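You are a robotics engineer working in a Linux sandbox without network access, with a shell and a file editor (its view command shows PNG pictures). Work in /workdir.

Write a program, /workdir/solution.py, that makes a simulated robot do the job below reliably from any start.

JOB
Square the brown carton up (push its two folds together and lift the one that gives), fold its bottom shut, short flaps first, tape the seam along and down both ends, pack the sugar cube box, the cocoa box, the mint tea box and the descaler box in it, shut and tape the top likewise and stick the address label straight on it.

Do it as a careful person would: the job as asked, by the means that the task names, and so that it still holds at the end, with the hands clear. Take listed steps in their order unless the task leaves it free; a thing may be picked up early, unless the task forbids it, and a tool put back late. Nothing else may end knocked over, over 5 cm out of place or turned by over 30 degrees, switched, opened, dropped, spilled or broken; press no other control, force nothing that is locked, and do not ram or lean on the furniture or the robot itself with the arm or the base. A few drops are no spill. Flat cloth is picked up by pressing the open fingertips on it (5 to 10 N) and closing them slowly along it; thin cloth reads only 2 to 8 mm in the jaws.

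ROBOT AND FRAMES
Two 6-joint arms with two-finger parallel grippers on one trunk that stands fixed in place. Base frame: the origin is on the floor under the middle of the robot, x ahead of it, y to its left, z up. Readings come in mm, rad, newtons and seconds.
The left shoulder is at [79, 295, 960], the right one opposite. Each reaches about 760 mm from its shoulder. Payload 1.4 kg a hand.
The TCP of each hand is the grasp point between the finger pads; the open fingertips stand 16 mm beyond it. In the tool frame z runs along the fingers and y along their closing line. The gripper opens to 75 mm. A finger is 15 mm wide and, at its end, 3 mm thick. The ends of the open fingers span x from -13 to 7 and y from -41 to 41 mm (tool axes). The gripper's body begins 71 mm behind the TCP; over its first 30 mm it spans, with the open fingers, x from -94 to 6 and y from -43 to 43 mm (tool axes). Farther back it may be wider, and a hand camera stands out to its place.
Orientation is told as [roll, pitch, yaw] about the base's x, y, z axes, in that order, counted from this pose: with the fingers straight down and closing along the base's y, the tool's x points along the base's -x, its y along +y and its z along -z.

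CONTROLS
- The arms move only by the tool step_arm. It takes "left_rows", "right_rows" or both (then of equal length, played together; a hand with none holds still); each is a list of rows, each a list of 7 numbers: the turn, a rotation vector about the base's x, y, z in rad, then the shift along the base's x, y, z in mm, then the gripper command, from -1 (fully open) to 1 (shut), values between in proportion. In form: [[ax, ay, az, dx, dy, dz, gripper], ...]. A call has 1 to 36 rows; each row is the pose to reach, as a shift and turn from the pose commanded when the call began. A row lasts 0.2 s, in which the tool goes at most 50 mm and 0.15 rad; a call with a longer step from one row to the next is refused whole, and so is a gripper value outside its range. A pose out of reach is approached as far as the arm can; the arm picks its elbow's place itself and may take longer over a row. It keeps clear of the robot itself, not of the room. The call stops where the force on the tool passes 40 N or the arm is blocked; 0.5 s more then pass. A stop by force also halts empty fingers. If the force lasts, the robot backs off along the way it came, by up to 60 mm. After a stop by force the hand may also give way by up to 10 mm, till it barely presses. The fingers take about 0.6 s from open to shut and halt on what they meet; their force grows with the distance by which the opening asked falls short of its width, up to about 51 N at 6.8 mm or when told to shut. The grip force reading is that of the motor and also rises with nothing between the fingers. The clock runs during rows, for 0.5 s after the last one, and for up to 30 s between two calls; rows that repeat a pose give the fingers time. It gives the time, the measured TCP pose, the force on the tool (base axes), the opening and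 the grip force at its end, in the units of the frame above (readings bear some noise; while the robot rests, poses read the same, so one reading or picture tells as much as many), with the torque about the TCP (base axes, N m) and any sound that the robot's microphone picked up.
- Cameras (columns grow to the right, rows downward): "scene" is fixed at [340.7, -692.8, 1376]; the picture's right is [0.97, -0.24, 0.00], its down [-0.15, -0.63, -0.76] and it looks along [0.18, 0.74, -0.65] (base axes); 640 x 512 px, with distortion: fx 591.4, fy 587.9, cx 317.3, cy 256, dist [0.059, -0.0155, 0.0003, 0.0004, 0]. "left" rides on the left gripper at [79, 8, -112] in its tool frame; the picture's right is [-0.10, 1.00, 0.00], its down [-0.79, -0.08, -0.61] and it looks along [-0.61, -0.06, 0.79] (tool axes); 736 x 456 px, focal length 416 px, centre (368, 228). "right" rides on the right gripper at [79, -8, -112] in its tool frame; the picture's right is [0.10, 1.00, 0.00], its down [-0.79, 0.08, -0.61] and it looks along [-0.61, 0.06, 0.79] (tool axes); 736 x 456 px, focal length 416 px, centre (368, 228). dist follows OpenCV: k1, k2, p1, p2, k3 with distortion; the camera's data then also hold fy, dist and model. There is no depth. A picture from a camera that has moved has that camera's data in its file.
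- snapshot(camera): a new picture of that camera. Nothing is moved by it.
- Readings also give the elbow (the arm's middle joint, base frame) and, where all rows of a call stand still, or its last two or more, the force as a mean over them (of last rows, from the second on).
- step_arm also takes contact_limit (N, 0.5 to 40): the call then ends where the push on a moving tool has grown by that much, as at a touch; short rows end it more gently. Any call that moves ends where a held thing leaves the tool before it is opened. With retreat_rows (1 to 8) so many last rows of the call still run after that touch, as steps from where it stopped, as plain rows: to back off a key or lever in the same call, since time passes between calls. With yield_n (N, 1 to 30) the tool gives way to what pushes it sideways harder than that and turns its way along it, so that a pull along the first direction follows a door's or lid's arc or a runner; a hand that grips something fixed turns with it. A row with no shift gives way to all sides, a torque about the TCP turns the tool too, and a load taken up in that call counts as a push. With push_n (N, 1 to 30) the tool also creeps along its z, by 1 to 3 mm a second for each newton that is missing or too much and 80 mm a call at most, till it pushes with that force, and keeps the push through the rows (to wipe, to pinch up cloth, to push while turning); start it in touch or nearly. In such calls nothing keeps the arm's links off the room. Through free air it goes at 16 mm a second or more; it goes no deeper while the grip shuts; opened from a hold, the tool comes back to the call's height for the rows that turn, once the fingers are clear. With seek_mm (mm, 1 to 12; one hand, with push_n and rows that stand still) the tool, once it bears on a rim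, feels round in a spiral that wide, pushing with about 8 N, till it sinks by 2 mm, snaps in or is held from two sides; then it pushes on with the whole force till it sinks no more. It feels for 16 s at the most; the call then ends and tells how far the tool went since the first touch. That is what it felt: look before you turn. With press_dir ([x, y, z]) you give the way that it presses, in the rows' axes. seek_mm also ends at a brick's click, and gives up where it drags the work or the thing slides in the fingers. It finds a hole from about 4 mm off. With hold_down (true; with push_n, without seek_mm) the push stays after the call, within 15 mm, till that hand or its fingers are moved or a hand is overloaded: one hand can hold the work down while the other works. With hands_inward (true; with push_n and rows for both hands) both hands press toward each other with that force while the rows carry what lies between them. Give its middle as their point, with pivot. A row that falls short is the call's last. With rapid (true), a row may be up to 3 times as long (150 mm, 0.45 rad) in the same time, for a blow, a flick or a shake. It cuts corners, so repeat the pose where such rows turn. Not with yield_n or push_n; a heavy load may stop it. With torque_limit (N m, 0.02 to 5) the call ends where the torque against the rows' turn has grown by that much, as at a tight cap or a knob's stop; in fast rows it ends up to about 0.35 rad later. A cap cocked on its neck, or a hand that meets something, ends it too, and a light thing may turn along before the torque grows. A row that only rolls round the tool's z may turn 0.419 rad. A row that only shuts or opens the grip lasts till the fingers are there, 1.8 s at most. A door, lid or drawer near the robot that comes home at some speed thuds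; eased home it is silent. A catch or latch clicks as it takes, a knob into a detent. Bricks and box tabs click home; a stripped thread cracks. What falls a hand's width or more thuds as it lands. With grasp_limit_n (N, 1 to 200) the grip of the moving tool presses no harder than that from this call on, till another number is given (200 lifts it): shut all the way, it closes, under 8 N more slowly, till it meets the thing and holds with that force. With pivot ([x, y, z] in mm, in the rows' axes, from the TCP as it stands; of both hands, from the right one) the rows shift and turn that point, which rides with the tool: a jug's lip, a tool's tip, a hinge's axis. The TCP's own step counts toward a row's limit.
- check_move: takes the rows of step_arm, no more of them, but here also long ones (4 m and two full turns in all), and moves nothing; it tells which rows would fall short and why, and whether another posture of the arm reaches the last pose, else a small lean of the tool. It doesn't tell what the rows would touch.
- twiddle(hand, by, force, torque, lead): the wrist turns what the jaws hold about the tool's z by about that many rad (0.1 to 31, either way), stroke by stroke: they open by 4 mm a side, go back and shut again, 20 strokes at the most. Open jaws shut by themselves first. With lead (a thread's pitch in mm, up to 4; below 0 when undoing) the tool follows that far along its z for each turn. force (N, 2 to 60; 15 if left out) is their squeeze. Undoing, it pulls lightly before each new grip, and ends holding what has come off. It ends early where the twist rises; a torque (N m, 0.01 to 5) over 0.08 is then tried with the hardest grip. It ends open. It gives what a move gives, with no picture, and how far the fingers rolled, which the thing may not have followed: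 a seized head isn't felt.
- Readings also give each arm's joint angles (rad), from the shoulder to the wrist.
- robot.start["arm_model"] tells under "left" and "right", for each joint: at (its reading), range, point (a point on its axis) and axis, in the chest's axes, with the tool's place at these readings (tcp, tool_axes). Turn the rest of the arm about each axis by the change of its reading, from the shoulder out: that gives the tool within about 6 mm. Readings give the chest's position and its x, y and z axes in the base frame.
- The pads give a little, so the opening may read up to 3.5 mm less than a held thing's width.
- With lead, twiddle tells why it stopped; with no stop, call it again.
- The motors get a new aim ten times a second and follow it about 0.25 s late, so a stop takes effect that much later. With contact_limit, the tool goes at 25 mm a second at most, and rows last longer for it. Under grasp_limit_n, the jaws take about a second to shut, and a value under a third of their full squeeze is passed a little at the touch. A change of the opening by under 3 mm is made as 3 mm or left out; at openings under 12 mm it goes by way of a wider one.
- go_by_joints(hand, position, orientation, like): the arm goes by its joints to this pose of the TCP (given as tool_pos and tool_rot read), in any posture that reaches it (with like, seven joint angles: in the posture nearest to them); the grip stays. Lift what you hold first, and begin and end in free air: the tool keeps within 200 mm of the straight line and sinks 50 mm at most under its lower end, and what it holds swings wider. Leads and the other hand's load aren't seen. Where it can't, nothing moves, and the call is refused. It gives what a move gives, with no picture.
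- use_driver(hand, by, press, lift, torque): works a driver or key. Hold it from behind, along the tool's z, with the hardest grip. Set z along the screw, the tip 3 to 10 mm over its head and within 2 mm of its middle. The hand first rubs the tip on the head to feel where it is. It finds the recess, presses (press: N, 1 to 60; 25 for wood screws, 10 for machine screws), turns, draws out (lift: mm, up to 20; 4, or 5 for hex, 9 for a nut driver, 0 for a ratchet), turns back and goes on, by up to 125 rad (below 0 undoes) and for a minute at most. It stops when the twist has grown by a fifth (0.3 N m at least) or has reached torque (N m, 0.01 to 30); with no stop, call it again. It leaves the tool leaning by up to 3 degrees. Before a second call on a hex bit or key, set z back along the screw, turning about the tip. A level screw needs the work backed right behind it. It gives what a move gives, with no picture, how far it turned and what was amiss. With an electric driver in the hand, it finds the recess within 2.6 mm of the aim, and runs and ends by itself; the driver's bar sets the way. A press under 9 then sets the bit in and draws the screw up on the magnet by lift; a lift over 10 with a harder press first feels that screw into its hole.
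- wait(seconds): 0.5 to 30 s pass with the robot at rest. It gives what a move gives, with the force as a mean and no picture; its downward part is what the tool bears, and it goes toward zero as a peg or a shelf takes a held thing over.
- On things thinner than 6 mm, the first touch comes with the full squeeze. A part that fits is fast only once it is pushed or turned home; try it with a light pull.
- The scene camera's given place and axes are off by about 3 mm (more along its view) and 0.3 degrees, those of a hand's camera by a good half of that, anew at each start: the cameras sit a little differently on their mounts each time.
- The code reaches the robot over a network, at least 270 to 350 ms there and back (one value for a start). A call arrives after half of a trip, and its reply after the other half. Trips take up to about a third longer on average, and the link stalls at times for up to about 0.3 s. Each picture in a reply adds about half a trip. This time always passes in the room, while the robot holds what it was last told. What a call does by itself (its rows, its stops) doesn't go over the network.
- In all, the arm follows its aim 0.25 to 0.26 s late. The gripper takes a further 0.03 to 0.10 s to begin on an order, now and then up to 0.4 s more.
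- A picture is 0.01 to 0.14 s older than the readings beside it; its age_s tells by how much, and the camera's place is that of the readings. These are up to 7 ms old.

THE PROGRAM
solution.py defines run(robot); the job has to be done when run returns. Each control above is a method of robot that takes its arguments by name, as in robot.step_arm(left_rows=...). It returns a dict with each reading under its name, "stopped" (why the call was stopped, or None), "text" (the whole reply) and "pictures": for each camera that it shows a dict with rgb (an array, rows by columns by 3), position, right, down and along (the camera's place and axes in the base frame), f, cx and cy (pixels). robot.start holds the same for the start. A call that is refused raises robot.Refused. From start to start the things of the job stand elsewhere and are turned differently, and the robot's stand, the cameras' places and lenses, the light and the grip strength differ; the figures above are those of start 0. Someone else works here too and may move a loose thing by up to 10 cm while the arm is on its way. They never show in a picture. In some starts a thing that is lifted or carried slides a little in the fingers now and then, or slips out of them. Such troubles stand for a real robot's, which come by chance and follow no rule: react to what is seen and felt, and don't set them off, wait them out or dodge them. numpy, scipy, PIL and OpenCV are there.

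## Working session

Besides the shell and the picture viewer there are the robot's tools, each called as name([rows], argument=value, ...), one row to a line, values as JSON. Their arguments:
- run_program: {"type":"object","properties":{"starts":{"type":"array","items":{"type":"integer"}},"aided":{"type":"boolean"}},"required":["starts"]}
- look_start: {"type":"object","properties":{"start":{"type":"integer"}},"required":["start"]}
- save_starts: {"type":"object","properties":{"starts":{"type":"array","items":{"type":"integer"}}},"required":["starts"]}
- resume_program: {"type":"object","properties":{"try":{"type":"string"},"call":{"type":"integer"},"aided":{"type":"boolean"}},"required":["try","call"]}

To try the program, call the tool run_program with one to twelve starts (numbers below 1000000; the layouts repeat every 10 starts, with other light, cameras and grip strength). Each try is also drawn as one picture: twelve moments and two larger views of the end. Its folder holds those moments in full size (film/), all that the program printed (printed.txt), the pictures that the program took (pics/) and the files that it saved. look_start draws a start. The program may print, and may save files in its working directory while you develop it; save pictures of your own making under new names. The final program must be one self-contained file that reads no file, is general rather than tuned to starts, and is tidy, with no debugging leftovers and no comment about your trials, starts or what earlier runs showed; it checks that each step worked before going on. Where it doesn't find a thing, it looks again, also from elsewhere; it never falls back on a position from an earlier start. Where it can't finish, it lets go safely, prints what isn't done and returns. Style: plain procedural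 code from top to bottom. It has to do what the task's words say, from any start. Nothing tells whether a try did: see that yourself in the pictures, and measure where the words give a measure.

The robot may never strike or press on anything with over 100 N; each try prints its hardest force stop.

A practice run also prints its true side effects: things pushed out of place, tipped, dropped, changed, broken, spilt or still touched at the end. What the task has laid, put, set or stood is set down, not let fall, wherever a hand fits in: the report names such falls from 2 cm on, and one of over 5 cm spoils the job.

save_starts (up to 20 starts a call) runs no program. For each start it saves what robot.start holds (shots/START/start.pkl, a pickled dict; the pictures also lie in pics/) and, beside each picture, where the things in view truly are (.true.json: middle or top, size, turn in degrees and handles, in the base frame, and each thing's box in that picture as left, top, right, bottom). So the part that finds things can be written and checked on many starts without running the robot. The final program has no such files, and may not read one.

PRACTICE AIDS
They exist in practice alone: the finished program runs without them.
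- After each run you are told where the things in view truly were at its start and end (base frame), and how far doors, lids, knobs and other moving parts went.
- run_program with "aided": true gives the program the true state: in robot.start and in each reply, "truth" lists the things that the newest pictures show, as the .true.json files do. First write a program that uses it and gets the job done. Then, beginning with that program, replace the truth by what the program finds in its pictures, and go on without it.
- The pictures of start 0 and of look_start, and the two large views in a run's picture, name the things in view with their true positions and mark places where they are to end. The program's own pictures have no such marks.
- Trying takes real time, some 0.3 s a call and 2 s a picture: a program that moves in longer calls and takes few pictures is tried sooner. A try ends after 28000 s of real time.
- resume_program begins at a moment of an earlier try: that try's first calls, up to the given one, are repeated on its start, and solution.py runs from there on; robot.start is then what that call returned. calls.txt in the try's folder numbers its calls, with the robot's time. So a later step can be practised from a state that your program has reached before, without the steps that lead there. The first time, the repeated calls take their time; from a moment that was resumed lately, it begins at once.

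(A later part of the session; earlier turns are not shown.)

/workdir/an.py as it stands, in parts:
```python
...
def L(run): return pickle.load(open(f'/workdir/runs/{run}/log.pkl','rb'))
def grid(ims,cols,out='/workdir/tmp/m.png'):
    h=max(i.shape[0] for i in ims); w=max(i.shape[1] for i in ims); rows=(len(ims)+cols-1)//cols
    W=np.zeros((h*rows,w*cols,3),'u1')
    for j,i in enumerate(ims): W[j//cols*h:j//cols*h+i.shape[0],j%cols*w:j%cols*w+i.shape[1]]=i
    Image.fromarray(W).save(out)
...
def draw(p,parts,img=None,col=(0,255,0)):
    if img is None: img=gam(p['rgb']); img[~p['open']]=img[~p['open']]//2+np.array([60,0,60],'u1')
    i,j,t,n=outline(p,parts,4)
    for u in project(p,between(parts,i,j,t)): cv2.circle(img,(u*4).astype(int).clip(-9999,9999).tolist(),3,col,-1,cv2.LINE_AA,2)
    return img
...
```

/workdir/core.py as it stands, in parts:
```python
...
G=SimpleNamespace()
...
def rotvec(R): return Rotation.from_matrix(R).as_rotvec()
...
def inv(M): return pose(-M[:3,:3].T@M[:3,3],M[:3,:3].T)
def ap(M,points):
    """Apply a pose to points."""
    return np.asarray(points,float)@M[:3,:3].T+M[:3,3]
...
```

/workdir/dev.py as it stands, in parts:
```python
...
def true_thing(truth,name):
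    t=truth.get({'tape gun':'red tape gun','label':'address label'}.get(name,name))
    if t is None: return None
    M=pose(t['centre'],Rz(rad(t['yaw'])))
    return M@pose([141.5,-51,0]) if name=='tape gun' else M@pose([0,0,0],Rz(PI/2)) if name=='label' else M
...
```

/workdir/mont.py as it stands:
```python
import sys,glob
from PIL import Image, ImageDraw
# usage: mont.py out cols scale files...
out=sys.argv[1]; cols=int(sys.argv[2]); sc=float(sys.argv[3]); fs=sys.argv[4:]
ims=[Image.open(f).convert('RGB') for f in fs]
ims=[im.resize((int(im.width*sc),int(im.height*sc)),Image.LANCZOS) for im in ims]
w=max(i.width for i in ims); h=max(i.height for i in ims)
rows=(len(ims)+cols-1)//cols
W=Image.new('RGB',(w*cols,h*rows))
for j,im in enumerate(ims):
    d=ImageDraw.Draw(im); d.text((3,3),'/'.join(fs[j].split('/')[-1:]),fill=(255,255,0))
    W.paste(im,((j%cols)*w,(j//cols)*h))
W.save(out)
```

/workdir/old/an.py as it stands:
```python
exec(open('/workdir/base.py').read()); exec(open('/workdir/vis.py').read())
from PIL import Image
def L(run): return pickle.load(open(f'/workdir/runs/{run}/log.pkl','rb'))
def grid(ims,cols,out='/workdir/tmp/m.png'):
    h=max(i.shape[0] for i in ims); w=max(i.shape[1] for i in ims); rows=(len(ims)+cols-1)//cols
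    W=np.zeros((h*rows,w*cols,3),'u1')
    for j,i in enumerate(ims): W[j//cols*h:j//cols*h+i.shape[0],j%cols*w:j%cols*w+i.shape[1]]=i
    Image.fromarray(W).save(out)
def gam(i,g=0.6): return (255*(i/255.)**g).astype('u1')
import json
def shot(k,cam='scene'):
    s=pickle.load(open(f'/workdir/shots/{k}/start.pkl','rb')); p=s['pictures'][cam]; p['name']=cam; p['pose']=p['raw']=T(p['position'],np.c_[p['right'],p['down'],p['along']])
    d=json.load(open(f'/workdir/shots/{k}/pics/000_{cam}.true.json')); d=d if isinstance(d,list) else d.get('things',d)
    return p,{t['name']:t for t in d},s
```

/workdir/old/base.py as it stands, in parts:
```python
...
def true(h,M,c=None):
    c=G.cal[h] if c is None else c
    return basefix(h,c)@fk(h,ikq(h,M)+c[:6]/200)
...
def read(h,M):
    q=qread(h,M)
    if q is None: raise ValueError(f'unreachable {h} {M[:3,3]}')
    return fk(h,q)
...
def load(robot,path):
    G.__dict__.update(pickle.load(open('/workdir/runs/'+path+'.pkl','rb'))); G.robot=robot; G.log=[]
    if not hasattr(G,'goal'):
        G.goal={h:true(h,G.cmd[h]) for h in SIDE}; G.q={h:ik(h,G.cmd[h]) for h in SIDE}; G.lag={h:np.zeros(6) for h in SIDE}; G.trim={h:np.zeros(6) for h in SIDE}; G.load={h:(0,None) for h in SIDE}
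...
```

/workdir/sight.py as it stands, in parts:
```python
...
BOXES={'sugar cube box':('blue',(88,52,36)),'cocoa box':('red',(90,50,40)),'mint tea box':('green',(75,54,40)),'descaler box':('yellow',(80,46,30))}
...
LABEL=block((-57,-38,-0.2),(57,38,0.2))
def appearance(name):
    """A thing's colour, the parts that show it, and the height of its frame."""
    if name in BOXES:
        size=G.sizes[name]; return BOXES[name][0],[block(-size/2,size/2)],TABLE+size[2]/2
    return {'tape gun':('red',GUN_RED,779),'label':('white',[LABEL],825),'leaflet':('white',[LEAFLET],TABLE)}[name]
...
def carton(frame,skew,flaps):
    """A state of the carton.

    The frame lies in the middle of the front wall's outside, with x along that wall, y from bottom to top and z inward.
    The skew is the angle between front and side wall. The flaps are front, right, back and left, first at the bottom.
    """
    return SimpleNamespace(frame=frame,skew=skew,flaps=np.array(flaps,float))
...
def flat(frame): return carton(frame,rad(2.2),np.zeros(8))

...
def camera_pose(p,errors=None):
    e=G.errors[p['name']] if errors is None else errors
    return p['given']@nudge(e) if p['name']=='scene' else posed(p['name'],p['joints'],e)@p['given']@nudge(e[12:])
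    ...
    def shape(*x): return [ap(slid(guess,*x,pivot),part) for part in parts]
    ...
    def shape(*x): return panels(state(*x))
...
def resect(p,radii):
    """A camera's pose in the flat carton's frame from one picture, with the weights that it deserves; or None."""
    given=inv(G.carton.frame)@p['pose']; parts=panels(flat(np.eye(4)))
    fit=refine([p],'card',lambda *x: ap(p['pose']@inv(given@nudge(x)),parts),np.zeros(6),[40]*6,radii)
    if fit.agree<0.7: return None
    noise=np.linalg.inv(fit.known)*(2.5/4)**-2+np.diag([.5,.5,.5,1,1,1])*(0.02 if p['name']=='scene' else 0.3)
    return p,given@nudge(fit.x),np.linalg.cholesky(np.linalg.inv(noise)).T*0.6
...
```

```bash
cd /workdir && cat > t.py <<'EOF'
exec(open('an.py').read())
import sys
VERB=False
def restore(e):
    vars(G).update(pickle.loads(e['G'])); p=dict(e['p']); p['open']=np.unpackbits(e['open'])[:p['rgb'].shape[0]*p['rgb'].shape[1]].reshape(p['rgb'].shape[:2])>0; DEV.truth=e['truth']; return p
for run in ('083_start10','083_start17'):
    E=L(run); final=pickle.loads(E[-1]['G']); print(run,final['errors'])
    for e in E:
        p=restore(e)
        if e['n']>60 or p['name']=='scene': continue
        G.errors=final['errors']; G.carton=flat(final['carton'].frame); G.gains=final['gains']; p['pose']=camera_pose(p)
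        s=resect(p,(12,6,3,2))
        if s is None: print(e['n'],p['name'],'none'); continue
        D=inv(s[1])@inv(G.carton.frame)@p['pose']; r=np.r_[D[:3,3],rotvec(D[:3,:3])*200]
        print(e['n'],p['name'],r,'w',s[2]@r,'q',p['joints'].round(1))
EOF
python3 t.py; grep -n "def calibrate" -B45 -A25 old/vis.py | cut -c1-230 | sed -n 1,75p
```

```text
083_start10 {'left': array([  0.4,   9.3,  -3. ,  -7.4, -11.5,  -5.7,  -4.9,   2. ,  -2.3,   1.1,  -7.2,  -0.1,   0.6,   0.8,  -6. ,  -1. ,  -0.9,  -0.6]), 'right': array([ 0.2,  1.9, -0. , -2.4,  6.4, -1. , -6.3, -0.7, -1.8, -0.7, -2.6,  0.1,  1.6, -2.1,  1.8, -0.3,  0.4,  0.1]), 'scene': array([ 1. , -0.3,  1.6, -0. ,  0.7, -0.2])}
6 right none
9 right [-1.6 -0.7 -0.7 -0.5 -0.2  0.1] w [-1.4 -0.6 -0.9 -0.4 -0.1  0.1] q [-0.   0.1  2.1  0.8  1.1 -0.1]
11 right [ 0.5  0.2 -0.5  0.4 -0.   0. ] w [ 0.3 -0.3 -0.5  0.3 -0.   0. ] q [0.3 0.  1.9 1.1 1.3 0.3]
13 right [-0.5  0.3  0.2  0.5 -0.2 -0.7] w [-0.6 -0.1  0.4  0.4  0.  -0.6] q [0.4 0.2 1.6 1.3 1.6 0.9]
15 right [ 0.7  0.9 -0.4 -0.6 -0.7 -0.2] w [-0.2  1.3 -0.1 -0.4 -0.2 -0.1] q [0.5 0.9 0.9 1.3 1.9 1.1]
17 right [-1.   0.2 -0.5 -0.1  1.   0.8] w [-0.   0.5 -0.9  0.2  0.4  0.5] q [0.5 0.5 1.7 0.7 1.8 1.9]
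19 right [-0.2  0.9  0.3  0.2  0.2 -0.6] w [ 0.2  0.7  0.3  0.2  0.3 -0.5] q [0.8 0.3 1.7 0.9 1.9 1.7]
21 right [ 2.7 -0.1 -0.1 -0.1 -1.   0.7] w [ 1.2 -0.2 -0.  -0.2 -0.8  0.5] q [-0.   0.8  1.1  1.3  1.  -0.5]
24 right [ 0.8  0.2  1.7  0.3  0.5 -0. ] w [-0.1 -0.5  2.1  0.1  0.2 -0. ] q [ 0.6  0.4  1.9  0.8  1.9 -1.4]
26 right [ 1.9  2.2  1.   1.5 -0.5 -0.6] w [ 0.3  0.2  0.3  0.6 -0.  -0.5] q [ 0.4  0.3  1.8  0.9  1.5 -1.8]
28 right [ 1.5 -0.1 -0.4  0.3 -0.9  0.1] w [ 0.5 -0.4 -0.5  0.2 -0.7  0.1] q [ 0.   0.2  1.9  0.6  1.2 -1.9]
30 right [-0.6 -2.1 -1.   0.  -0.5  1.5] w [ 0.1 -1.1 -1.   0.4 -1.   0.8] q [-0.1  0.5  1.2  1.4  1.3 -1.7]
32 right [-6.5  1.9  1.2  1.   2.2 -0.2] w [-1.1  0.   0.4  0.4  1.1 -0.1] q [ 0.6  0.7  0.9  1.4  1.9 -1.5]
34 left none
37 left [-0.6 -1.4  1.  -0.1  0.1 -0.2] w [-1.  -0.3  1.  -0.1  0.  -0.2] q [ 0.4  0.9  0.9  1.3  1.  -0.2]
39 left [ 0.3  0.3 -0.9 -0.1  0.1 -0.1] w [ 0.6 -0.  -1.1 -0.1  0.1 -0.1] q [ 0.5  0.5  1.4  1.   1.1 -0. ]
41 left [ 3.  -0.  -0.6 -0.9 -2.  -0. ] w [ 0.5  0.8 -0.9 -0.6 -1.5 -0. ] q [0.7 0.2 1.8 0.7 1.4 0.1]
43 left [ 1.7 -2.8 -1.  -0.8 -2.4  0.5] w [-1.3 -1.4 -1.1 -0.4 -1.6  0.5] q [0.7 0.6 1.5 0.5 1.5 0. ]
45 left [-2.3 -0.1 -1.4 -1.5  0.6  2. ] w [-1.3  0.9 -2.  -0.3  0.4  1.7] q [ 0.9  0.3  1.5  1.1  1.8 -0.2]
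47 left [ 1.2 -2.5 -0.5 -1.4 -0.1 -0.7] w [-0.  -1.3 -0.4 -1.2 -0.1 -0.6] q [0.6 1.1 0.7 1.2 1.3 0.7]
49 left none
51 left [ 4.5  2.9 -3.   2.7 -1.7  0.4] w [ 2.3 -1.6 -2.5  1.3 -1.2  0.3] q [1.  0.6 1.5 0.5 1.7 1.5]
53 left [ 2.5  0.   1.4  0.  -0.5 -0. ] w [ 1.4 -0.   1.7  0.1 -0.4 -0. ] q [ 0.5  0.8  1.   0.9  1.3 -1.6]
55 left [ 1.6  0.3  1.3  1.1 -0.8 -0. ] w [ 1.3 -1.   1.5  0.5 -0.3 -0. ] q [ 0.7  0.7  1.1  1.1  1.4 -1.8]
57 left [ 2.4  0.2 -0.3  0.5 -0.5 -0.1] w [ 1.2 -0.1 -0.2  0.5 -0.3 -0.1] q [ 0.6  0.7  1.3  0.9  1.3 -1.7]
59 left [ 1.2 -0.1  0.4  0.5 -0.2 -0.5] w [ 0.6 -0.1  0.5  0.6 -0.  -0.2] q [ 0.6  1.   0.7  1.1  1.3 -1.7]
083_start17 {'left': array([ 2.6,  2.2, -0.1,  3.2,  7.2, -5.6,  2.3, -1.9, -9. ,  0.3, -5. , -0.8, -1. ,  1.5,  0.6, -0.2, -0.5, -0.2]), 'right': array([ 2.6,  1.7,  5.1,  6.7,  5.6,  5.8, 11.6, -2. , -2.7, -1.5, -4.1,  0.9,  2.2,  1.8, -3. ,  0.6, -0.5, -0.6]), 'scene': array([-1.6, -1.3, -0.5,  0.1, -0.4, -0. ])}
6 right none
9 right [-0.4 -1.1 -2.7  0.4 -0.  -0.1] w [-1.  -1.7 -3.3  0.3 -0.  -0. ] q [ 0.   0.7  1.3  1.2  1.1 -0.3]
11 right [ 4.3  3.5 -3.6  2.1 -2.1  0.3] w [ 0.3 -1.2 -1.6  0.5 -1.1  0.3] q [ 0.   0.3  1.9  0.8  1.1 -0.1]
13 right [ 3.8 -0.1 -2.3  0.3 -1.  -0.9] w [ 0.6 -1.1 -2.3  0.1 -0.2 -0.7] q [0.3 0.1 1.7 1.  1.3 0.3]
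15 right [-2.4 -3.2  0.8 -2.1  0.2  0.1] w [-0.6 -0.4  0.3 -1.   0.1  0.1] q [0.1 0.6 1.5 1.  1.3 0.6]
17 right [ 2.8  0.5 -1.3 -0.6 -1.1 -0.8] w [ 0.6 -0.  -0.6 -0.8 -0.4 -0.7] q [ 0.6 -0.   2.2  0.5  1.9  0.9]
19 right [-29.8   1.2  -0.4   1.1  12.6   1.9] w [-9.5  1.6  7.1  1.6  3.9  1.7] q [0.8 0.3 1.8 0.7 2.1 0.4]
21 right [-10.5  11.1   0.6   6.4   5.1   2.7] w [-1.3  0.5  1.   1.7  2.1  2.4] q [ 0.4  0.8  0.9  1.4  1.8 -0.4]
23 right [ 6.4  3.6  1.3  3.1 -2.2 -2. ] w [ 1.9 -0.2 -0.2  0.7 -1.  -1.6] q [ 0.3  0.5  1.5  1.   1.5 -1.8]
25 right [-0.8 -1.9  0.2 -1.9  0.3  1.1] w [ 0.1  0.4  0.4 -1.1 -0.1  0.4] q [ 0.1  0.4  1.7  0.7  1.2 -1.9]
27 right [ 2.   7.7  2.   4.1 -0.4 -1. ] w [ 0.2  0.6  0.8  1.  -0.  -0.9] q [ 0.6  0.6  1.4  1.1  1.9 -1.8]
29 right [ 2.3 -3.2 -1.  -1.7 -0.7  0.2] w [ 0.5 -1.6 -1.  -1.5 -0.5  0.1] q [0.8 0.5 1.5 1.  2.1 1.4]
31 right [ 0.2 -1.9  0.  -1.3 -0.6  0.7] w [-0.6 -0.3 -0.2 -0.9 -0.6  0.7] q [0.8 0.4 1.6 0.9 1.9 1.6]
33 left none
36 left [-2.2 -1.4  0.6 -0.4 -0.1  0.7] w [-2.1 -0.3  0.4 -0.2 -0.   0.7] q [ 0.4  1.   0.8  1.3  1.  -0.2]
38 left [-3.5 -1.1 -0.1 -1.6  0.2  1.2] w [-1.7  0.5  0.2 -0.9 -0.1  1.2] q [ 0.5  0.9  0.7  1.2  1.3 -0.3]
40 left [ 0.5 -0.6 -1.  -0.7  0.7 -0.8] w [ 0.7 -0.9 -1.2 -0.8  0.7 -0.8] q [ 0.5  0.6  1.3  1.   1.1 -0. ]
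42 left [-0.9 -2.2 -0.5 -0.6  0.1  0.4] w [-0.9 -1.4 -0.7 -0.5  0.   0.4] q [0.7 0.6 1.5 0.5 1.5 0. ]
44 left [-2.2  2.2 -2.7  0.1  0.9  0. ] w [-1.3 -0.5 -2.2 -0.   0.7  0. ] q [1.  0.5 1.5 0.9 2.  0.2]
46 left [-0.7 -2.1 -1.4 -0.9 -0.1 -0.4] w [-0.9 -1.2 -1.  -0.8 -0.  -0.3] q [1.1 0.8 1.  1.1 1.9 0.7]
48 left [ 1.  -2.2 -1.  -1.5  0.8 -1.5] w [ 0.4 -0.9 -0.9 -1.2  1.1 -1.3] q [0.9 0.7 1.1 1.1 1.8 0.8]
50 left [-0.6 -1.4  0.3 -0.9  1.2 -0.9] w [ 0.3 -0.9  0.6 -1.   0.8 -0.9] q [0.8 1.1 0.6 1.3 1.7 1.2]
52 left [-0.6  5.4 -5.9  2.4  0.5 -0.2] w [ 0.1 -0.8 -5.3  1.8  0.4 -0.2] q [0.9 0.6 1.4 0.6 1.7 1.5]
54 left [-1.6 -0.1  0.7  0.8  0.7  0.5] w [-0.1 -0.5  0.1  0.5  0.3  0.3] q [ 0.7  0.5  1.6  0.6  1.6 -1.4]
56 left [ 0.8 -0.2 -0.8  0.3  0.3 -0.1] w [ 0.2 -0.1 -1.   0.3  0.1 -0.1] q [ 0.5  0.8  1.1  1.   1.2 -1.8]
58 left [ 0.  -0.2  2.  -0.5  0.3 -0.4] w [ 0.4  0.6  2.5 -0.2  0.3 -0.1] q [ 0.5  1.   0.7  1.1  1.3 -1.7]
112-    P=ap(fk(h,q),HANDPTS)
113-    return P[:,2].min()>850 and P[:,0].max()<620 and P[:,0].min()>200 and (P[:,1]*SIDE[h]).min()>-250
114-PRIOR=np.r_[2.5,6,6,8,6,8, 10,5,4,1.5,3,1.5, 2,2,3,0.8,0.8,0.8]
115-def calib_views(h,TC,q0,n):
116-    rng=np.random.default_rng(1)
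117-    P=ap(TC,[(u,w,5) for u,w in [(-105,-120),(-105,0),(-105,120),(75,125),(75,-125),(255,-125),(255,0),(255,125)]])
118-    cand=[]
119-    for k in range(20000):
120-        q=rng.uniform(LIM[:,0]+0.15,LIM[:,1]-0.15); q[0]=rng.uniform(-0.3,1.3); q[2]=rng.uniform(0.6,2.6)
121-        q[3]=rng.uniform(1.9,3.5)-q[1]-q[2]
122-        if abs(q[3])>1.4 or not okpose(h,q): continue
123-        C=fk(h,q)@CAM[h]; X=ap(inv(C),P)
124-        if X[:,2].min()<80 or X[:,2].mean()>420: continue
125-        u=X[:,:2]/X[:,2:]*416+[368,228]
126-        vis=(u[:,0]>15)&(u[:,0]<720)&(u[:,1]>15)&((u[:,1]<160)|((u[:,1]<340)&(u[:,0]>275)&(u[:,0]<445))|((u[:,1]<270)&(abs(u[:,0]-368)>260)))
127-        if vis.sum()<5: continue
128-        J=[]
129-        for d in np.diag(PRIOR):
130-            E=inv(C)@basefix(h,d)@fk(h,q+d[:6]/200)@CAM[h]@dT(d[12:]); J.append(np.r_[ap(E,X.mean(0))-X.mean(0),lg(E[:3,:3])*100])
131-        cand.append((q,np.array(J)@np.array(J).T))
132-        if len(cand)>=80: break
133-    H=np.eye(18); pick=[]
134-    for k in range(n):
135-        i=max(range(len(cand)),key=lambda i:np.linalg.slogdet(H+cand[i][1])[1]); q,Hi=cand.pop(i); H=H+Hi; pick.append(q)
136-    out=[]
137-    while pick:
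138-        q=pick.pop(int(np.argmin([abs(q-q0).max() for q in pick])))
139-        if all(okpose(h,q0+(q-q0)*t) for t in np.linspace(0.1,1,10)): out.append(q); q0=q
140-    return out
141-def adjust(obs,TC):
142-    """obs: (picture, camera pose in carton frame, information)"""
143-    Ls=[np.linalg.cholesky(np.linalg.inv(np.linalg.inv(H)+np.diag([.5,.5,.5,1,1,1])*(0.02 if p['name']=='scene' else 0.3))).T for p,C,H in obs]
144-    def f(x):
145-        c={'left':x[:18],'right':x[18:36],'scene':x[36:42]}; A=inv(TC@T([x[42],x[43],0],Rz(x[44]/200))); r=[]
146-        for (p,C,H),L in zip(obs,Ls):
147-            E=inv(C)@A@campose(p,c[p['name']]); r.append(L@np.r_[E[:3,3],lg(E[:3,:3])*200]*0.6)
148-        return np.concatenate(r+[x[:18]/PRIOR,x[18:36]/PRIOR,x[36:42]/[3,3,6,1,1,1],x[42:]/30])
149-    s=least_squares(f,np.r_[G.cal['left'],G.cal['right'],G.scene,0,0,0],loss='soft_l1',f_scale=2,max_nfev=10); x=s.x
150-    G.cal={'left':x[:18],'right':x[18:36]}; G.scene=x[36:42]
151-    for h in SIDE: G.goal[h]=posed(h,G.q[h])
152-    log('adjust rms',np.sqrt(np.mean(s.fun**2)).round(2),x[:18],x[18:36],x[36:])
153-    return TC@T([x[42],x[43],0],Rz(x[44]/200))
154-PARKQ=np.array([-0.9,0.0,1.7,1.2,1.57,0]); HOMEQ=np.array([0.3,0.2,1.5,1.2,1.57,0])
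155-def park(*hs): jmove(**{h:posed(h,PARKQ) for h in hs or SIDE})
156-def home(*hs): jmove(**{h:posed(h,HOMEQ) for h in hs or SIDE})
157:def calibrate():
158-    park(); p=snap('scene'); TC,sc=find_flat(p); log('flat',TC[:3,3],np.degrees(lg(TC[:3,:3])),sc)
159-    C,H,sc=fitpose(p,FLAT,inv(TC)@p['pose'],(3,2)); obs=[(p,C,H)]
160-    for h in ('right','left'):
161-        home(h); scs=[]
162-        for k,q in enumerate(calib_views(h,TC,HOMEQ,12)):
163-            jmove(quiet=True,**{h:posed(h,q)}); p=snap(h)
164-            C,H,sc=fitpose(p,FLAT,inv(TC)@p['pose'],(50,30,15,8,4,3),fingerfree(p)); scs.append(round(sc,2))
165-            if sc>0.75:
166-                obs.append((p,C,H))
167-                if k<3: TC=adjust(obs,TC)
168-        log(h,scs); TC=adjust(obs,TC)
169-        home(h); park(h)
170-    log('flat',TC[:3,3],np.degrees(lg(TC[:3,:3])))
171-    G.TC=TC
172-from scipy.spatial import ConvexHull
173-from functools import lru_cache
174-from scipy.sparse.csgraph import dijkstra
175-from scipy.spatial.distance import cdist
176-def handall(w):
177-    return handparts(w)+[slab(np.array([62,-24,-132.]),EX*36,EY*48,EZ*36),np.array([(x,y,z+dz) for x,z in((-12,-190),(70,-125)) for y in(-6,6) for dz in(-8,8)],float),slab(np.array([-84,-45,-290.]),EX*80,EY*90,EZ*90)]
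178-@lru_cache(None)
179-def planes(w): return [np.unique(ConvexHull(X).equations.round(4),axis=0) for X in handall(w)]
180-def cloud(B,step=12.):
181-    out=[]
182-    for b in B:
```

```bash
cd /workdir && cat >> an.py <<'EOF'
def restore(e):
    vars(G).update(pickle.loads(e['G'])); p=dict(e['p']); n=p['rgb'].shape[:2]; p['open']=np.unpackbits(e['open'])[:n[0]*n[1]].reshape(n)>0; DEV.truth=e['truth']
    if not hasattr(G,'drawings'): G.drawings=np.zeros((512,640),bool)
    return p
EOF
cat > t.py <<'EOF'
exec(open('an.py').read())
ims=[]
for run,k in (('083_start10',-1),('083_start17',-5)):
    E=L(run); p=restore(E[k]); print(p['name'],p['joints'],p['pose'][:3,3])
    N=true_thing(DEV.truth,'label')
    im=draw(p,[ap(N,LABEL)]); im=draw(p,[ap(G.things['label'],LABEL)],im,(255,0,0)); 
    for n in BOXES:
        T=true_thing(DEV.truth,n)
        if T is not None: im=draw(p,[ap(T,appearance(n)[1][0])],im)
    ims.append(im)
grid(ims,2)
EOF
python3 t.py
```

```text
left [0.1 0.8 1.  1.  1.6 0.1] [455.  237.3 994.5]
left [0.3 0.7 1.2 1.1 1.5 0.1] [388.7 175.2 990.6]
```

View /workdir/tmp/m.png

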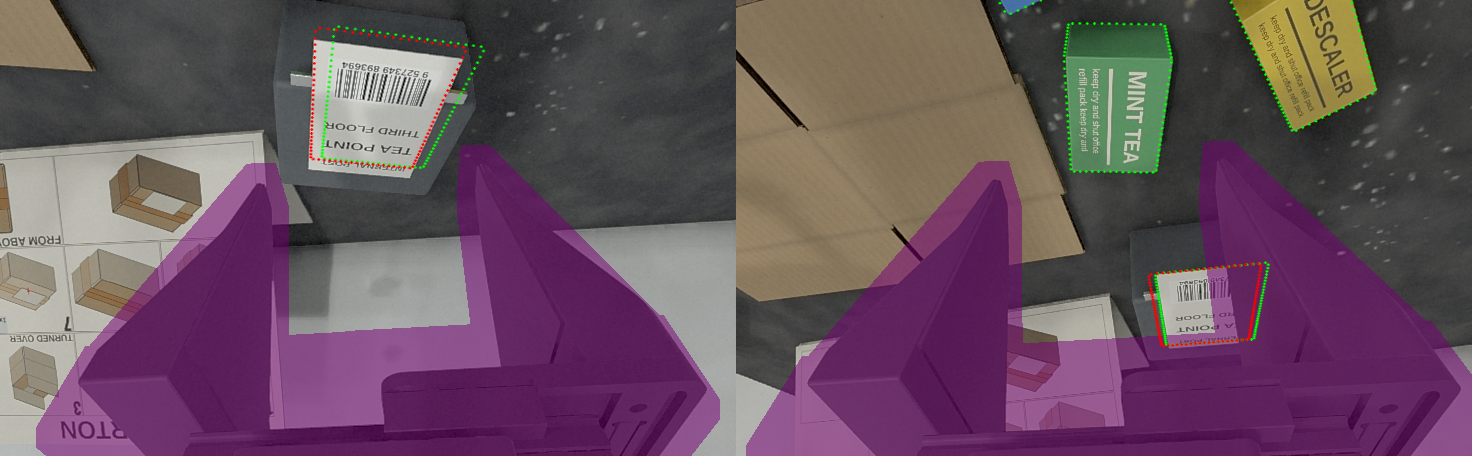

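```bash
cd /workdir && grep -n "^def move" -A22 old/base.py | cut -c1-220; grep -n "^def settle" -A12 old/base.py | cut -c1-220; grep -n "^def grip" -A3 old/base.py; grep -n "^def travel" -A14 old/vis.py | cut -c1-200
cat > t.py <<'EOF'
import json,glob,numpy as np
for k in range(10):
    T={}
    for s in range(k,50,10):
        for f in glob.glob(f'/workdir/shots/{s}/pics/*.true.json'):
            d=json.load(open(f)); d=d if isinstance(d,list) else d.get('things',d)
            for t in d: T[t['name']]=t
    print(k,[(n,np.round(t.get('centre',t.get('top',[0]))).astype(int).tolist(),np.round(t.get('size',[0])).astype(int).tolist()) for n,t in T.items() if not n.startswith(('brown carton','teal')) and 'box' not in n and 'label' not in n and 'gun' not in n or 'leaflet' in n], 'box ymax',max(t['centre'][1] for n,t in T.items() if 'box' in n))
EOF
python3 t.py
```

```text
136:def move(v=35,w=None,hold=0,grips={},**kw):
137-    goals={h:kw.pop(h) for h in SIDE if h in kw}
138-    goals={h:(g if isinstance(g,list) else [g]) for h,g in goals.items()}
139-    paths={h:[] for h in goals}; cur={h:aim(h) for h in goals}
140-    for k in range(len(next(iter(goals.values())))):
141-        n=max(nsteps(cur[h],goals[h][k],v,w) for h in goals)
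142-        for h in goals:
143-            paths[h]+=[interp(cur[h],goals[h][k],(i+1)/n) for i in range(n)]; cur[h]=goals[h][k]
144-    for h in goals:
145-        paths[h]+=[cur[h]]*hold
146-        m=min(room(h,M) for M in paths[h])
147-        if m<0.01: log('MARGIN',h,m,qread(h,min(paths[h],key=lambda M:room(h,M))))
148-    return play(paths,grips,**kw)
149-def settle(*hs,tol=1.5,n=3,at=TIP0):
150-    for k in range(n):
151-        off=[h for h in hs if np.linalg.norm(ap(here(h),at)-ap(aim(h),at))>tol or np.linalg.norm(lg(here(h)[:3,:3]@aim(h)[:3,:3].T))>tol*0.012]
152-        if not off: break
153-        for h in off:
154-            e=G.q[h]-qread(h,here(h)); lag=np.where(abs(e)>0.003,np.sign(e)*FRIC,G.lag[h])
155-            G.trim[h]=np.clip(G.trim[h]+np.where(lag*G.lag[h]>0,e,e*0.5),-0.06,0.06); G.lag[h]=np.where(lag*G.lag[h]>0,G.lag[h],(lag+G.lag[h]*0)*0.6)
156-        play({h:[aim(h)]*2 for h in off},quiet=True)
157-    log('   settled',k,*[(h,ap(here(h),at)-ap(aim(h),at)) for h in hs])
158-def jmove(v=42,grips={},quiet=False,**goals):
149:def settle(*hs,tol=1.5,n=3,at=TIP0):
150-    for k in range(n):
151-        off=[h for h in hs if np.linalg.norm(ap(here(h),at)-ap(aim(h),at))>tol or np.linalg.norm(lg(here(h)[:3,:3]@aim(h)[:3,:3].T))>tol*0.012]
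152-        if not off: break
153-        for h in off:
154-            e=G.q[h]-qread(h,here(h)); lag=np.where(abs(e)>0.003,np.sign(e)*FRIC,G.lag[h])
155-            G.trim[h]=np.clip(G.trim[h]+np.where(lag*G.lag[h]>0,e,e*0.5),-0.06,0.06); G.lag[h]=np.where(lag*G.lag[h]>0,G.lag[h],(lag+G.lag[h]*0)*0.6)
156-        play({h:[aim(h)]*2 for h in off},quiet=True)
157-    log('   settled',k,*[(h,ap(here(h),at)-ap(aim(h),at)) for h in hs])
158-def jmove(v=42,grips={},quiet=False,**goals):
159-    qs={h:(G.q[h],qread(h,M)) for h,M in goals.items()}
160-    for h,M in goals.items(): assert room(h,M)>0,(h,qs[h][1])
161-    n=2
167:def grip(h,g,n=3,**kw): return play({h:[aim(h)]*n},{h:g},**kw)
168-def gap(w): return 1-2*w/75
169-def wait(s): G.last=G.robot.wait(seconds=s); G.n+=1
170-def shift(M,d): return T(M[:3,3]+np.asarray(d,float),M[:3,:3])
239:def travel(grips={},without=(),**goals):
240-    obs=obstacles(*without)
241-    for h,M in goals.items():
242-        assert room(h,M)>0,(h,qread(h,M))
243-        o='left' if h=='right' else 'right'; w=max(width(h),(1-grips.get(h,1))*37.5)
244-        way,lack=route(h,M,w,obs,body(o,G.q[o],width(o))); path=[]; log('travel',h,len(way)-2,'lack %.0f'%lack)
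245-        for a,b in zip(way,way[1:]):
246-            n=2
247-            while True:
248-                Q=[posed(h,a+(b-a)*i/n) for i in range(n+1)]
249-                if max(nsteps(x,y,42,0.13) for x,y in zip(Q,Q[1:]))==1: break
250-                n+=1+n//6
251-            path+=Q[1:]+Q[-1:]
252-        half=len(path)//2; path+=path[-1:]*max(0,4-half)
253-        play({h:path},{h:[G.grip[h]]*half+[grips.get(h,G.grip[h])]*(len(path)-half)},True)
0 [('kit crate', [510, 551, 792], [290, 220, 85])] box ymax 299.0
1 [('kit crate', [510, 601, 792], [290, 220, 85])] box ymax 333.0
2 [('kit crate', [460, 601, 792], [290, 220, 85])] box ymax 344.0
3 [] box ymax 269.0
4 [] box ymax 244.0
5 [('kit crate', [510, 501, 792], [290, 220, 85])] box ymax 264.0
6 [] box ymax 291.0
7 [('kit crate', [510, 501, 792], [290, 220, 85])] box ymax 240.0
8 [('kit crate', [410, 601, 792], [290, 220, 85])] box ymax 369.0
9 [('kit crate', [460, 551, 792], [290, 220, 85])] box ymax 302.0
```

```bash
cd /workdir && grep -n "^def nsteps" -A3 old/base.py | cut -c1-220; for r in 0*; do :; done; ls runs | tail -30 | tr '\n' ' '; echo; for r in 050 055 060 065 070 074 076 077 078; do d=$(ls -d runs/${r}_* | head -1); echo "== $d"; grep -n "^def run" -A12 $d/solution.py | cut -c1-250; done
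```

```text
101:def nsteps(A,B,v,w=None):
102-    w=w or min(0.13,v*0.005)
103-    return max(1,int(np.ceil(max(np.linalg.norm(B[:3,3]-A[:3,3])/v,np.linalg.norm(lg(B[:3,:3]@A[:3,:3].T))/w))))
104-FRIC=np.array([4,11,9,10,9,7])/1000
062_start2 063_start2 064_start2 065_start2 066_start2 067_start2 068_start2 069_start2 070_start2 071_start2 072_start2 073_start2 074_start2 075_start2 076_start2 077_start2 078_start2 079_start2 080_start10 080_start11 080_start12 080_start13 080_start14 080_start15 080_start16 080_start17 080_start18 080_start19 083_start10 083_start17 
== runs/050_start2
634:def run(robot):
635-    load(robot,'045_start2/st_short'); peek()
636-    roll_flap('right',T([425,-30,876.4],Rz(rad(25)))); save('far'); roll_flap('left'); save('long')
== runs/055_start2
649:def run(robot):
650-    load(robot,'051_start2/st_hold'); M=middle(); at=ap(inv(G.GP),[0,0,0]); N=4
651-    move(right=roller(M,-128,0,0),v=10,quiet=True); settle('right',at=at); st('near',M)
652-    move(right=[roller(M,-119,0,0),roller(M,-119,0,0,(N,0))],v=4,hold=2,quiet=True); st('touch',M)
653-    move(right=roller(M,-119,38,0,(N,-1)),v=4,hold=1,quiet=True); st('up',M)
654-    corner=np.array([rollerat(M)[1]+13,48.5])
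655-    for k in range(14):
656-        p=rollerat(M)[1:]; d=p-corner; a=np.clip(np.arctan2(d[1],-d[0])+0.1,0,np.pi/2)
657-        if d[0]>10: break
658-        t=np.array([np.sin(a),np.cos(a)]); n=np.array([-np.cos(a),np.sin(a)]); F=-3.3*n+1.5*t
659-        move(right=roller(M,*(p+5*t),0,(F[0],-F[1])),v=8,hold=1,quiet=True); st('corner %.0f'%np.degrees(a),M)
660-    top=rollerat(M)[2]; snap('scene')
661-    move(right=roller(M,-70,top,0,(1.5,N)),v=5,hold=1,quiet=True); st('top',M)
== runs/060_start2
659:def run(robot):
660-    load(robot,'058_start2/st_hold'); M=middle(); at=ap(inv(G.GP),[0,0,0]); N=4; lam=57
661-    move(right=roller(M,-128,0,0),v=10,quiet=True); settle('right',at=at); st('near',M)
662-    move(right=[roller(M,-119,0,0),roller(M,-119,0,0,(N,0))],v=4,hold=2,quiet=True); st('touch',M)
663-    move(right=roller(M,-119,42,0,(N,0)),v=4,hold=1,quiet=True); st('up',M)
664-    round_corner(M,np.array([rollerat(M)[1]+13,48.5]),-1,0)
665-    top=rollerat(M)[2]
666-    move(right=[roller(M,-80,top,0,(0,N)),roller(M,-10,top,0,(0,N))],v=5,hold=1,quiet=True); st('top',M); peek(); save('t1')
667-    move(left=[straddle(M,45,50,4),straddle(M,45,52),straddle(M,60,85)],v=10)
668-    R=hand(rad(-90),1.1); travel(left=tip(ap(M,[150,20,110]),R),grips={'left':1}); peek()
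669-    move(right=roller(M,92,top,lam,(0,N)),v=5,w=0.04,hold=1,quiet=True); st('top',M); snap('left'); save('t2')
670-    move(left=[tip(ap(M,[48,-40,90]),R),tip(ap(M,[48,-40,64]),R)],v=12); settle('left')
671-    move(left=[tip(ap(M,[48,-40,58]),R),press('left',tip(ap(M,[48,-40,58]),R),-EZ*8)],v=8,hold=1); log(ap(inv(M),tipof('left'))); peek(); save('t3')
== runs/065_start2
709:def run(robot):
710-    load(robot,'058_start2/st_long'); peek()
711-    shove(500,-80,145); save('shoved')
712-    home('left'); P=gunpose(); G.gunhome=P; take_gun(NATURAL); G.gunside=turned_gun(P,rad(58)); lay_gun(G.gunside); peek(); take_gun(FLIPPED); save('gun')
713-    tape(); save('taped')
714-    home('left'); travel(right=shift(G.gunside@G.GP,EZ*60)); lay_gun(G.gunside); peek(); save('laid')
715-    shove(430,-30,90); save('back')
== runs/070_start2
756:def run(robot):
757-    load(robot,'069_start2/st_splayed')
758-    for n in SLOTS: pack(n); save(n[:4])
== runs/074_start2
769:def run(robot):
770-    load(robot,'073_start2/st_shoved'); fold_long(); save('long')
== runs/076_start2
768:def run(robot):
769-    load(robot,'075_start2/st_taped'); put_gun(G.gunside); peek(); say('gun'); take_gun(NATURAL); lay_gun(G.gunhome); peek(); say('gun'); save('gunback')
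770-    M=middle()
771-    for h,y,az in (('right',-108,yawof(M[:3,1])),('left',108,yawof(-M[:3,1]))):
772-        V=viewpoint(h,ap(M,[0,y,15]),az,0.5,230); travel(**{h:V},grips={h:-1}); snap(h); rest(h)
773-    dump()
== runs/077_start2
768:def run(robot):
769-    load(robot,'076_start2/st_gunback'); anchor('right'); rest('right'); peek(); lab(); t=G.truth['address label']; B=T(t['centre'],Rz(rad(t['yaw']+90))); log(G.things['label feeder'])
770-    G.things.pop('address label',0); R=hand(0,rad(70),-np.pi/2); P=B@tip([-43,0,0],R)
771-    V=viewpoint('left',ap(B,[-40,0,0]),-0.9,0.4,170); travel(left=V,grips={'left':-1}); snap('left')
772-    travel(left=shift(P,-B[:3,0]*45),grips={'left':gap(26)}); settle('left'); snap('left')
773-    move(left=P,v=8); settle('left'); grip('left',1,5); peek(); lab(); snap('left'); save('pinched')
774-    for d in ((-15,0),(-40,3),(-70,8),(-100,20),(-110,60)):
775-        move(left=shift(P,B[:3,0]*d[0]+EZ*d[1]),v=5,hold=1); peek(); lab()
776-    snap('left'); save('peeled'); dump()
== runs/078_start2
769:def run(robot):
770-    load(robot,'076_start2/st_gunback'); anchor('right'); rest('right'); peek(); lab(); t=G.truth['address label']; B=T(t['centre'],Rz(rad(t['yaw']+90))); log(G.things['label feeder'])
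771-    G.things.pop('address label',0); R=hand(0,rad(70),-np.pi/2); P=B@tip([-43,0,0],R)
772-    V=viewpoint('left',ap(B,[-40,0,0]),-0.9,0.4,170); travel(left=V,grips={'left':-1}); snap('left')
773-    travel(left=shift(P,-B[:3,0]*45),grips={'left':gap(26)}); settle('left'); snap('left')
774-    move(left=P,v=8); settle('left'); grip('left',1,5); peek(); lab(); snap('left'); save('pinched')
775-    for d in ((-15,0),(-40,3),(-70,8),(-100,20),(-110,60)):
776-        move(left=shift(P,B[:3,0]*d[0]+EZ*d[1]),v=5,hold=1); peek(); lab()
777-    snap('left'); save('peeled'); dump()
```

```bash
cd /workdir && grep -n "^def put_gun" -A3 runs/076_start2/solution.py | cut -c1-200; grep -n "^def run" -A6 runs/075_start2/solution.py | cut -c1-250; ls runs/075_start2 runs/079_start2
```

```text
766:def put_gun(P):
767-    travel(right=shift(P@G.GP,EZ*60)); lay_gun(P)
768-def run(robot):
769-    load(robot,'075_start2/st_taped'); put_gun(G.gunside); peek(); say('gun'); take_gun(NATURAL); lay_gun(G.gunhome); peek(); say('gun'); save('gunback')
766:def run(robot):
767-    load(robot,'074_start2/st_far'); roll_flap(-1); save('long')
768-    take_gun(FLIPPED); save('gun'); tape(); save('taped')
runs/075_start2:
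calls.txt
dbg.txt
film
film.png
pics
printed.txt
solution.py
st_gun.pkl
st_long.pkl
st_taped.pkl

runs/079_start2:
calls.txt
dbg.txt
film
film.png
pics
printed.txt
solution.py
st_free.pkl
st_laid.pkl
```

View /workdir/runs/075_start2/film.png

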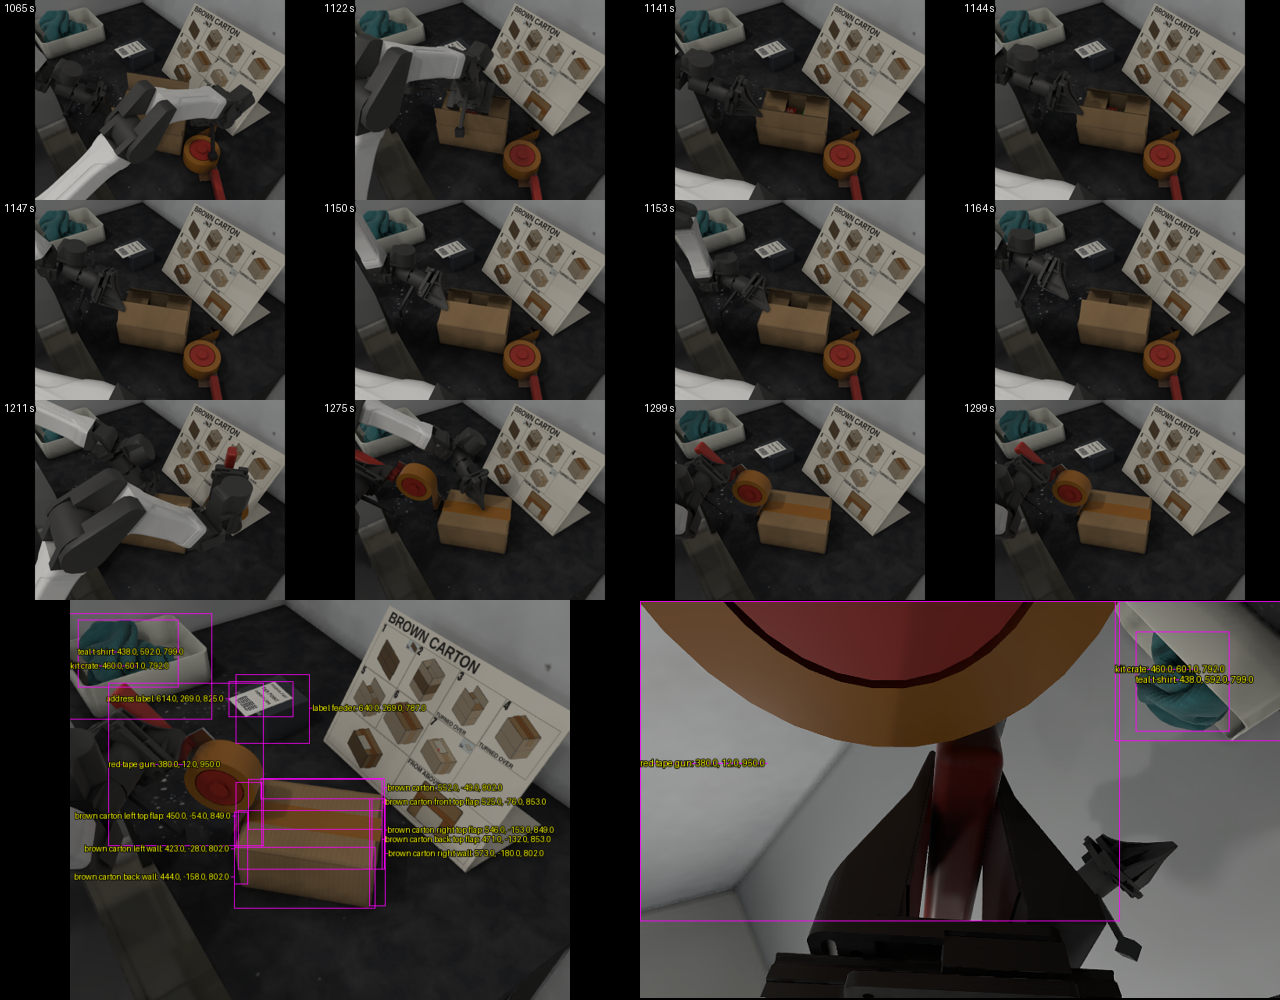

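```bash
cd /workdir && for r in 066 067 068 069 071 072 073; do d=$(ls -d runs/${r}_* | head -1); echo "== $d"; grep "^def run" -A5 $d/solution.py | cut -c1-250; done; grep -h "shove\|   at" runs/073_start2/dbg.txt runs/072_start2/dbg.txt runs/065_start2/dbg.txt runs/069_start2/dbg.txt | cut -c1-200; grep -h "^touch\|^up\|^corner\|^top\|^down\|^hold" runs/075_start2/dbg.txt | cut -c1-100 | tr '\n' ';'; grep -h "snap" runs/075_start2/dbg.txt | cut -c1-250
```

```text
== runs/066_start2
def run(robot):
    load(robot,'058_start2/st_long'); M=aim('left'); move(left=shift(M,-M[:3,2]*40)); peek()
    shove(500,-80,145); save('shoved')
    home('left'); P=gunpose(); G.gunhome=P; take_gun(NATURAL); G.gunside=turned_gun(P,rad(58)); lay_gun(G.gunside); peek(); take_gun(FLIPPED); save('gun')
    tape(); save('taped')
    home('left'); travel(right=shift(G.gunside@G.GP,EZ*60)); lay_gun(G.gunside); peek(); save('laid')
== runs/067_start2
def run(robot):
    load(robot,'066_start2/st_gun'); tape(); save('taped')
    travel(right=shift(G.gunside@G.GP,EZ*60)); lay_gun(G.gunside); peek(); save('laid')
    shove(500,-30,90); save('back')
    tumble((480,-20),78,127,(-55,15),9); peek(); save('lying')
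    shove(500,-50,118); rest('right'); peek(); save('askew')
== runs/068_start2
def run(robot):
    load(robot,'067_start2/st_upright'); splay(); rest('right'); peek(); save('splayed')
    for n in SLOTS: pack(n); save(n[:4])
== runs/069_start2
def run(robot):
    load(robot,'067_start2/st_upright'); splay(); rest('right'); peek(); save('splayed')
== runs/071_start2
def run(robot):
    load(robot,'070_start2/st_suga'); fold_short(132,30); save('short')
== runs/072_start2
def run(robot):
    load(robot,'071_start2/st_short'); catch_short(); save('caught'); fold_long(); save('long')
== runs/073_start2
def run(robot):
    load(robot,'071_start2/st_short'); shove(510,-80,145); save('shoved'); fold_long(); save('long')
shove {'left': (array([-0. ,  1.1]), array([-0. ,  1.1])), 'right': (array([-0.5,  1.1]), array([-1.2,  1.1]))}
   TRUE shoved mid [487.2 -98.8 802.1] u [ 67.  -74.2   0. ] w [  0.2   0.2 100. ] skew 87 flaps [90. 90. 90. 90.  0. 78. -1. 79.] 9 0.7
   at [487.2 -98.8 802.1] 132.08633316280427
shove {'left': (array([-0. ,  1.1]), array([-0. ,  1.1])), 'right': (array([-0.9,  1.2]), array([-1.2,  1.2]))}
   TRUE shoved mid [533.8 -45.6 877.7] u [ 79.6 -60.5   1.3] w [   1.1   -0.7 -100. ] skew 87 flaps [ 6. 97. 44. 97. -1. -0.  1. -0.] 12 0.7
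   at [533.8 -45.6 877.7] 142.78202943406205
hold [-1.1 49.3 44.8];touch roller [  -0.1 -118.7   -0.7] None;up roller [  -1.7 -117.9   39.8] None;corner -90 6 roller [  -0.2 -119.3   45.3] None;corner -90 6 roller [  -0.3 -118.6   51.4] None;corner -90 6 roller [  0.2 -93.   64.1] None;top roller [ -1.8 -12.3  62.9] None;top roller [-5.  89.  61.7] None;corner 0 6 roller [-3.2 95.5 61.6] None;corner 0 6 roller [ -2.8 100.7  61.8] None;corner 0 6 roller [ -3.8 106.   61.5] None;corner 0 6 roller [ -2.6 119.   55.6] None;corner 46 6 roller [ -3.6 115.7  55.7] None;corner 46 10 roller [ -2.1 115.6  55. ] None;corner 49 14 roller [ -2.3 115.8  55.2] None;corner 48 18 roller [ -2.  116.1  54.8] None;corner 50 22 roller [ -2.  116.6  54.7] None;corner 50 26 roller [ -2.  118.   53.9] None;corner 54 30 roller [ -5.2 123.5  36.2] None;down roller [  1.7 120.3  -2.1] None;#512 t=1219.4 R [ 608.  -206.6  991.7] e=[ 19.7 -24.1  24.4] r=[ -4.3 -10.1  -4.8] F=[ 4.1 -3.8 -2. ] w=21.9/54.0; ['heard: rip, snap, rip']
#513 t=1222.8 R [ 608.  -206.5 1032. ] e=[ 18.7 -23.9  18.5] r=[-4.5 -9.4 -4.7] F=[ 2.7 -3.3 -6.5] w=21.9/53.8; ['heard: snap, rip, rip']
#536 t=1280.2 R [318.2  88.3 929.9] e=[-15.4  20.9  11.2] r=[5.  0.9 5.4] F=[-2.4  3.2 -1.1] w=21.9/53.9; ['heard: rip, rip, rip, snap, rip']
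#539 t=1287.3 R [356.8  48.8 976.8] e=[-11.1  13.9   6.2] r=[3.6 1.  3.6] F=[-0.2  5.2 -5.5] w=21.9/54.1; ['heard: snap']
```

```bash
cd /workdir && sed -n '/^#509/,/^#516/p' runs/075_start2/dbg.txt | cut -c1-200; echo ...; sed -n '/^#535/,/^#541/p' runs/075_start2/dbg.txt | cut -c1-200; echo; grep -h "heard" runs/067_start2/dbg.txt | cut -c1-20,120-200; ls runs/076_start2/pics | tail -5; python3 mont.py tmp/m.png 2 0.8 $(ls runs/076_start2/pics/*right.png runs/076_start2/pics/*left.png | tail -2)
```

```text
...

#229 t=522.0 R [ 627 rip, rip']
#232 t=526.2 R [ 606
#233 t=531.1 R [ 536rip']
#234 t=534.5 L [445.
#236 t=546.8 R [ 399p, rip']
#237 t=552.2 R [ 311p, rip, rip']
#245 t=571.8 R [ 288p, rip, rip']
#247 t=576.6 R [ 316ap']
658_scene.png
660_right.json
660_right.png
663_left.json
663_left.png
```

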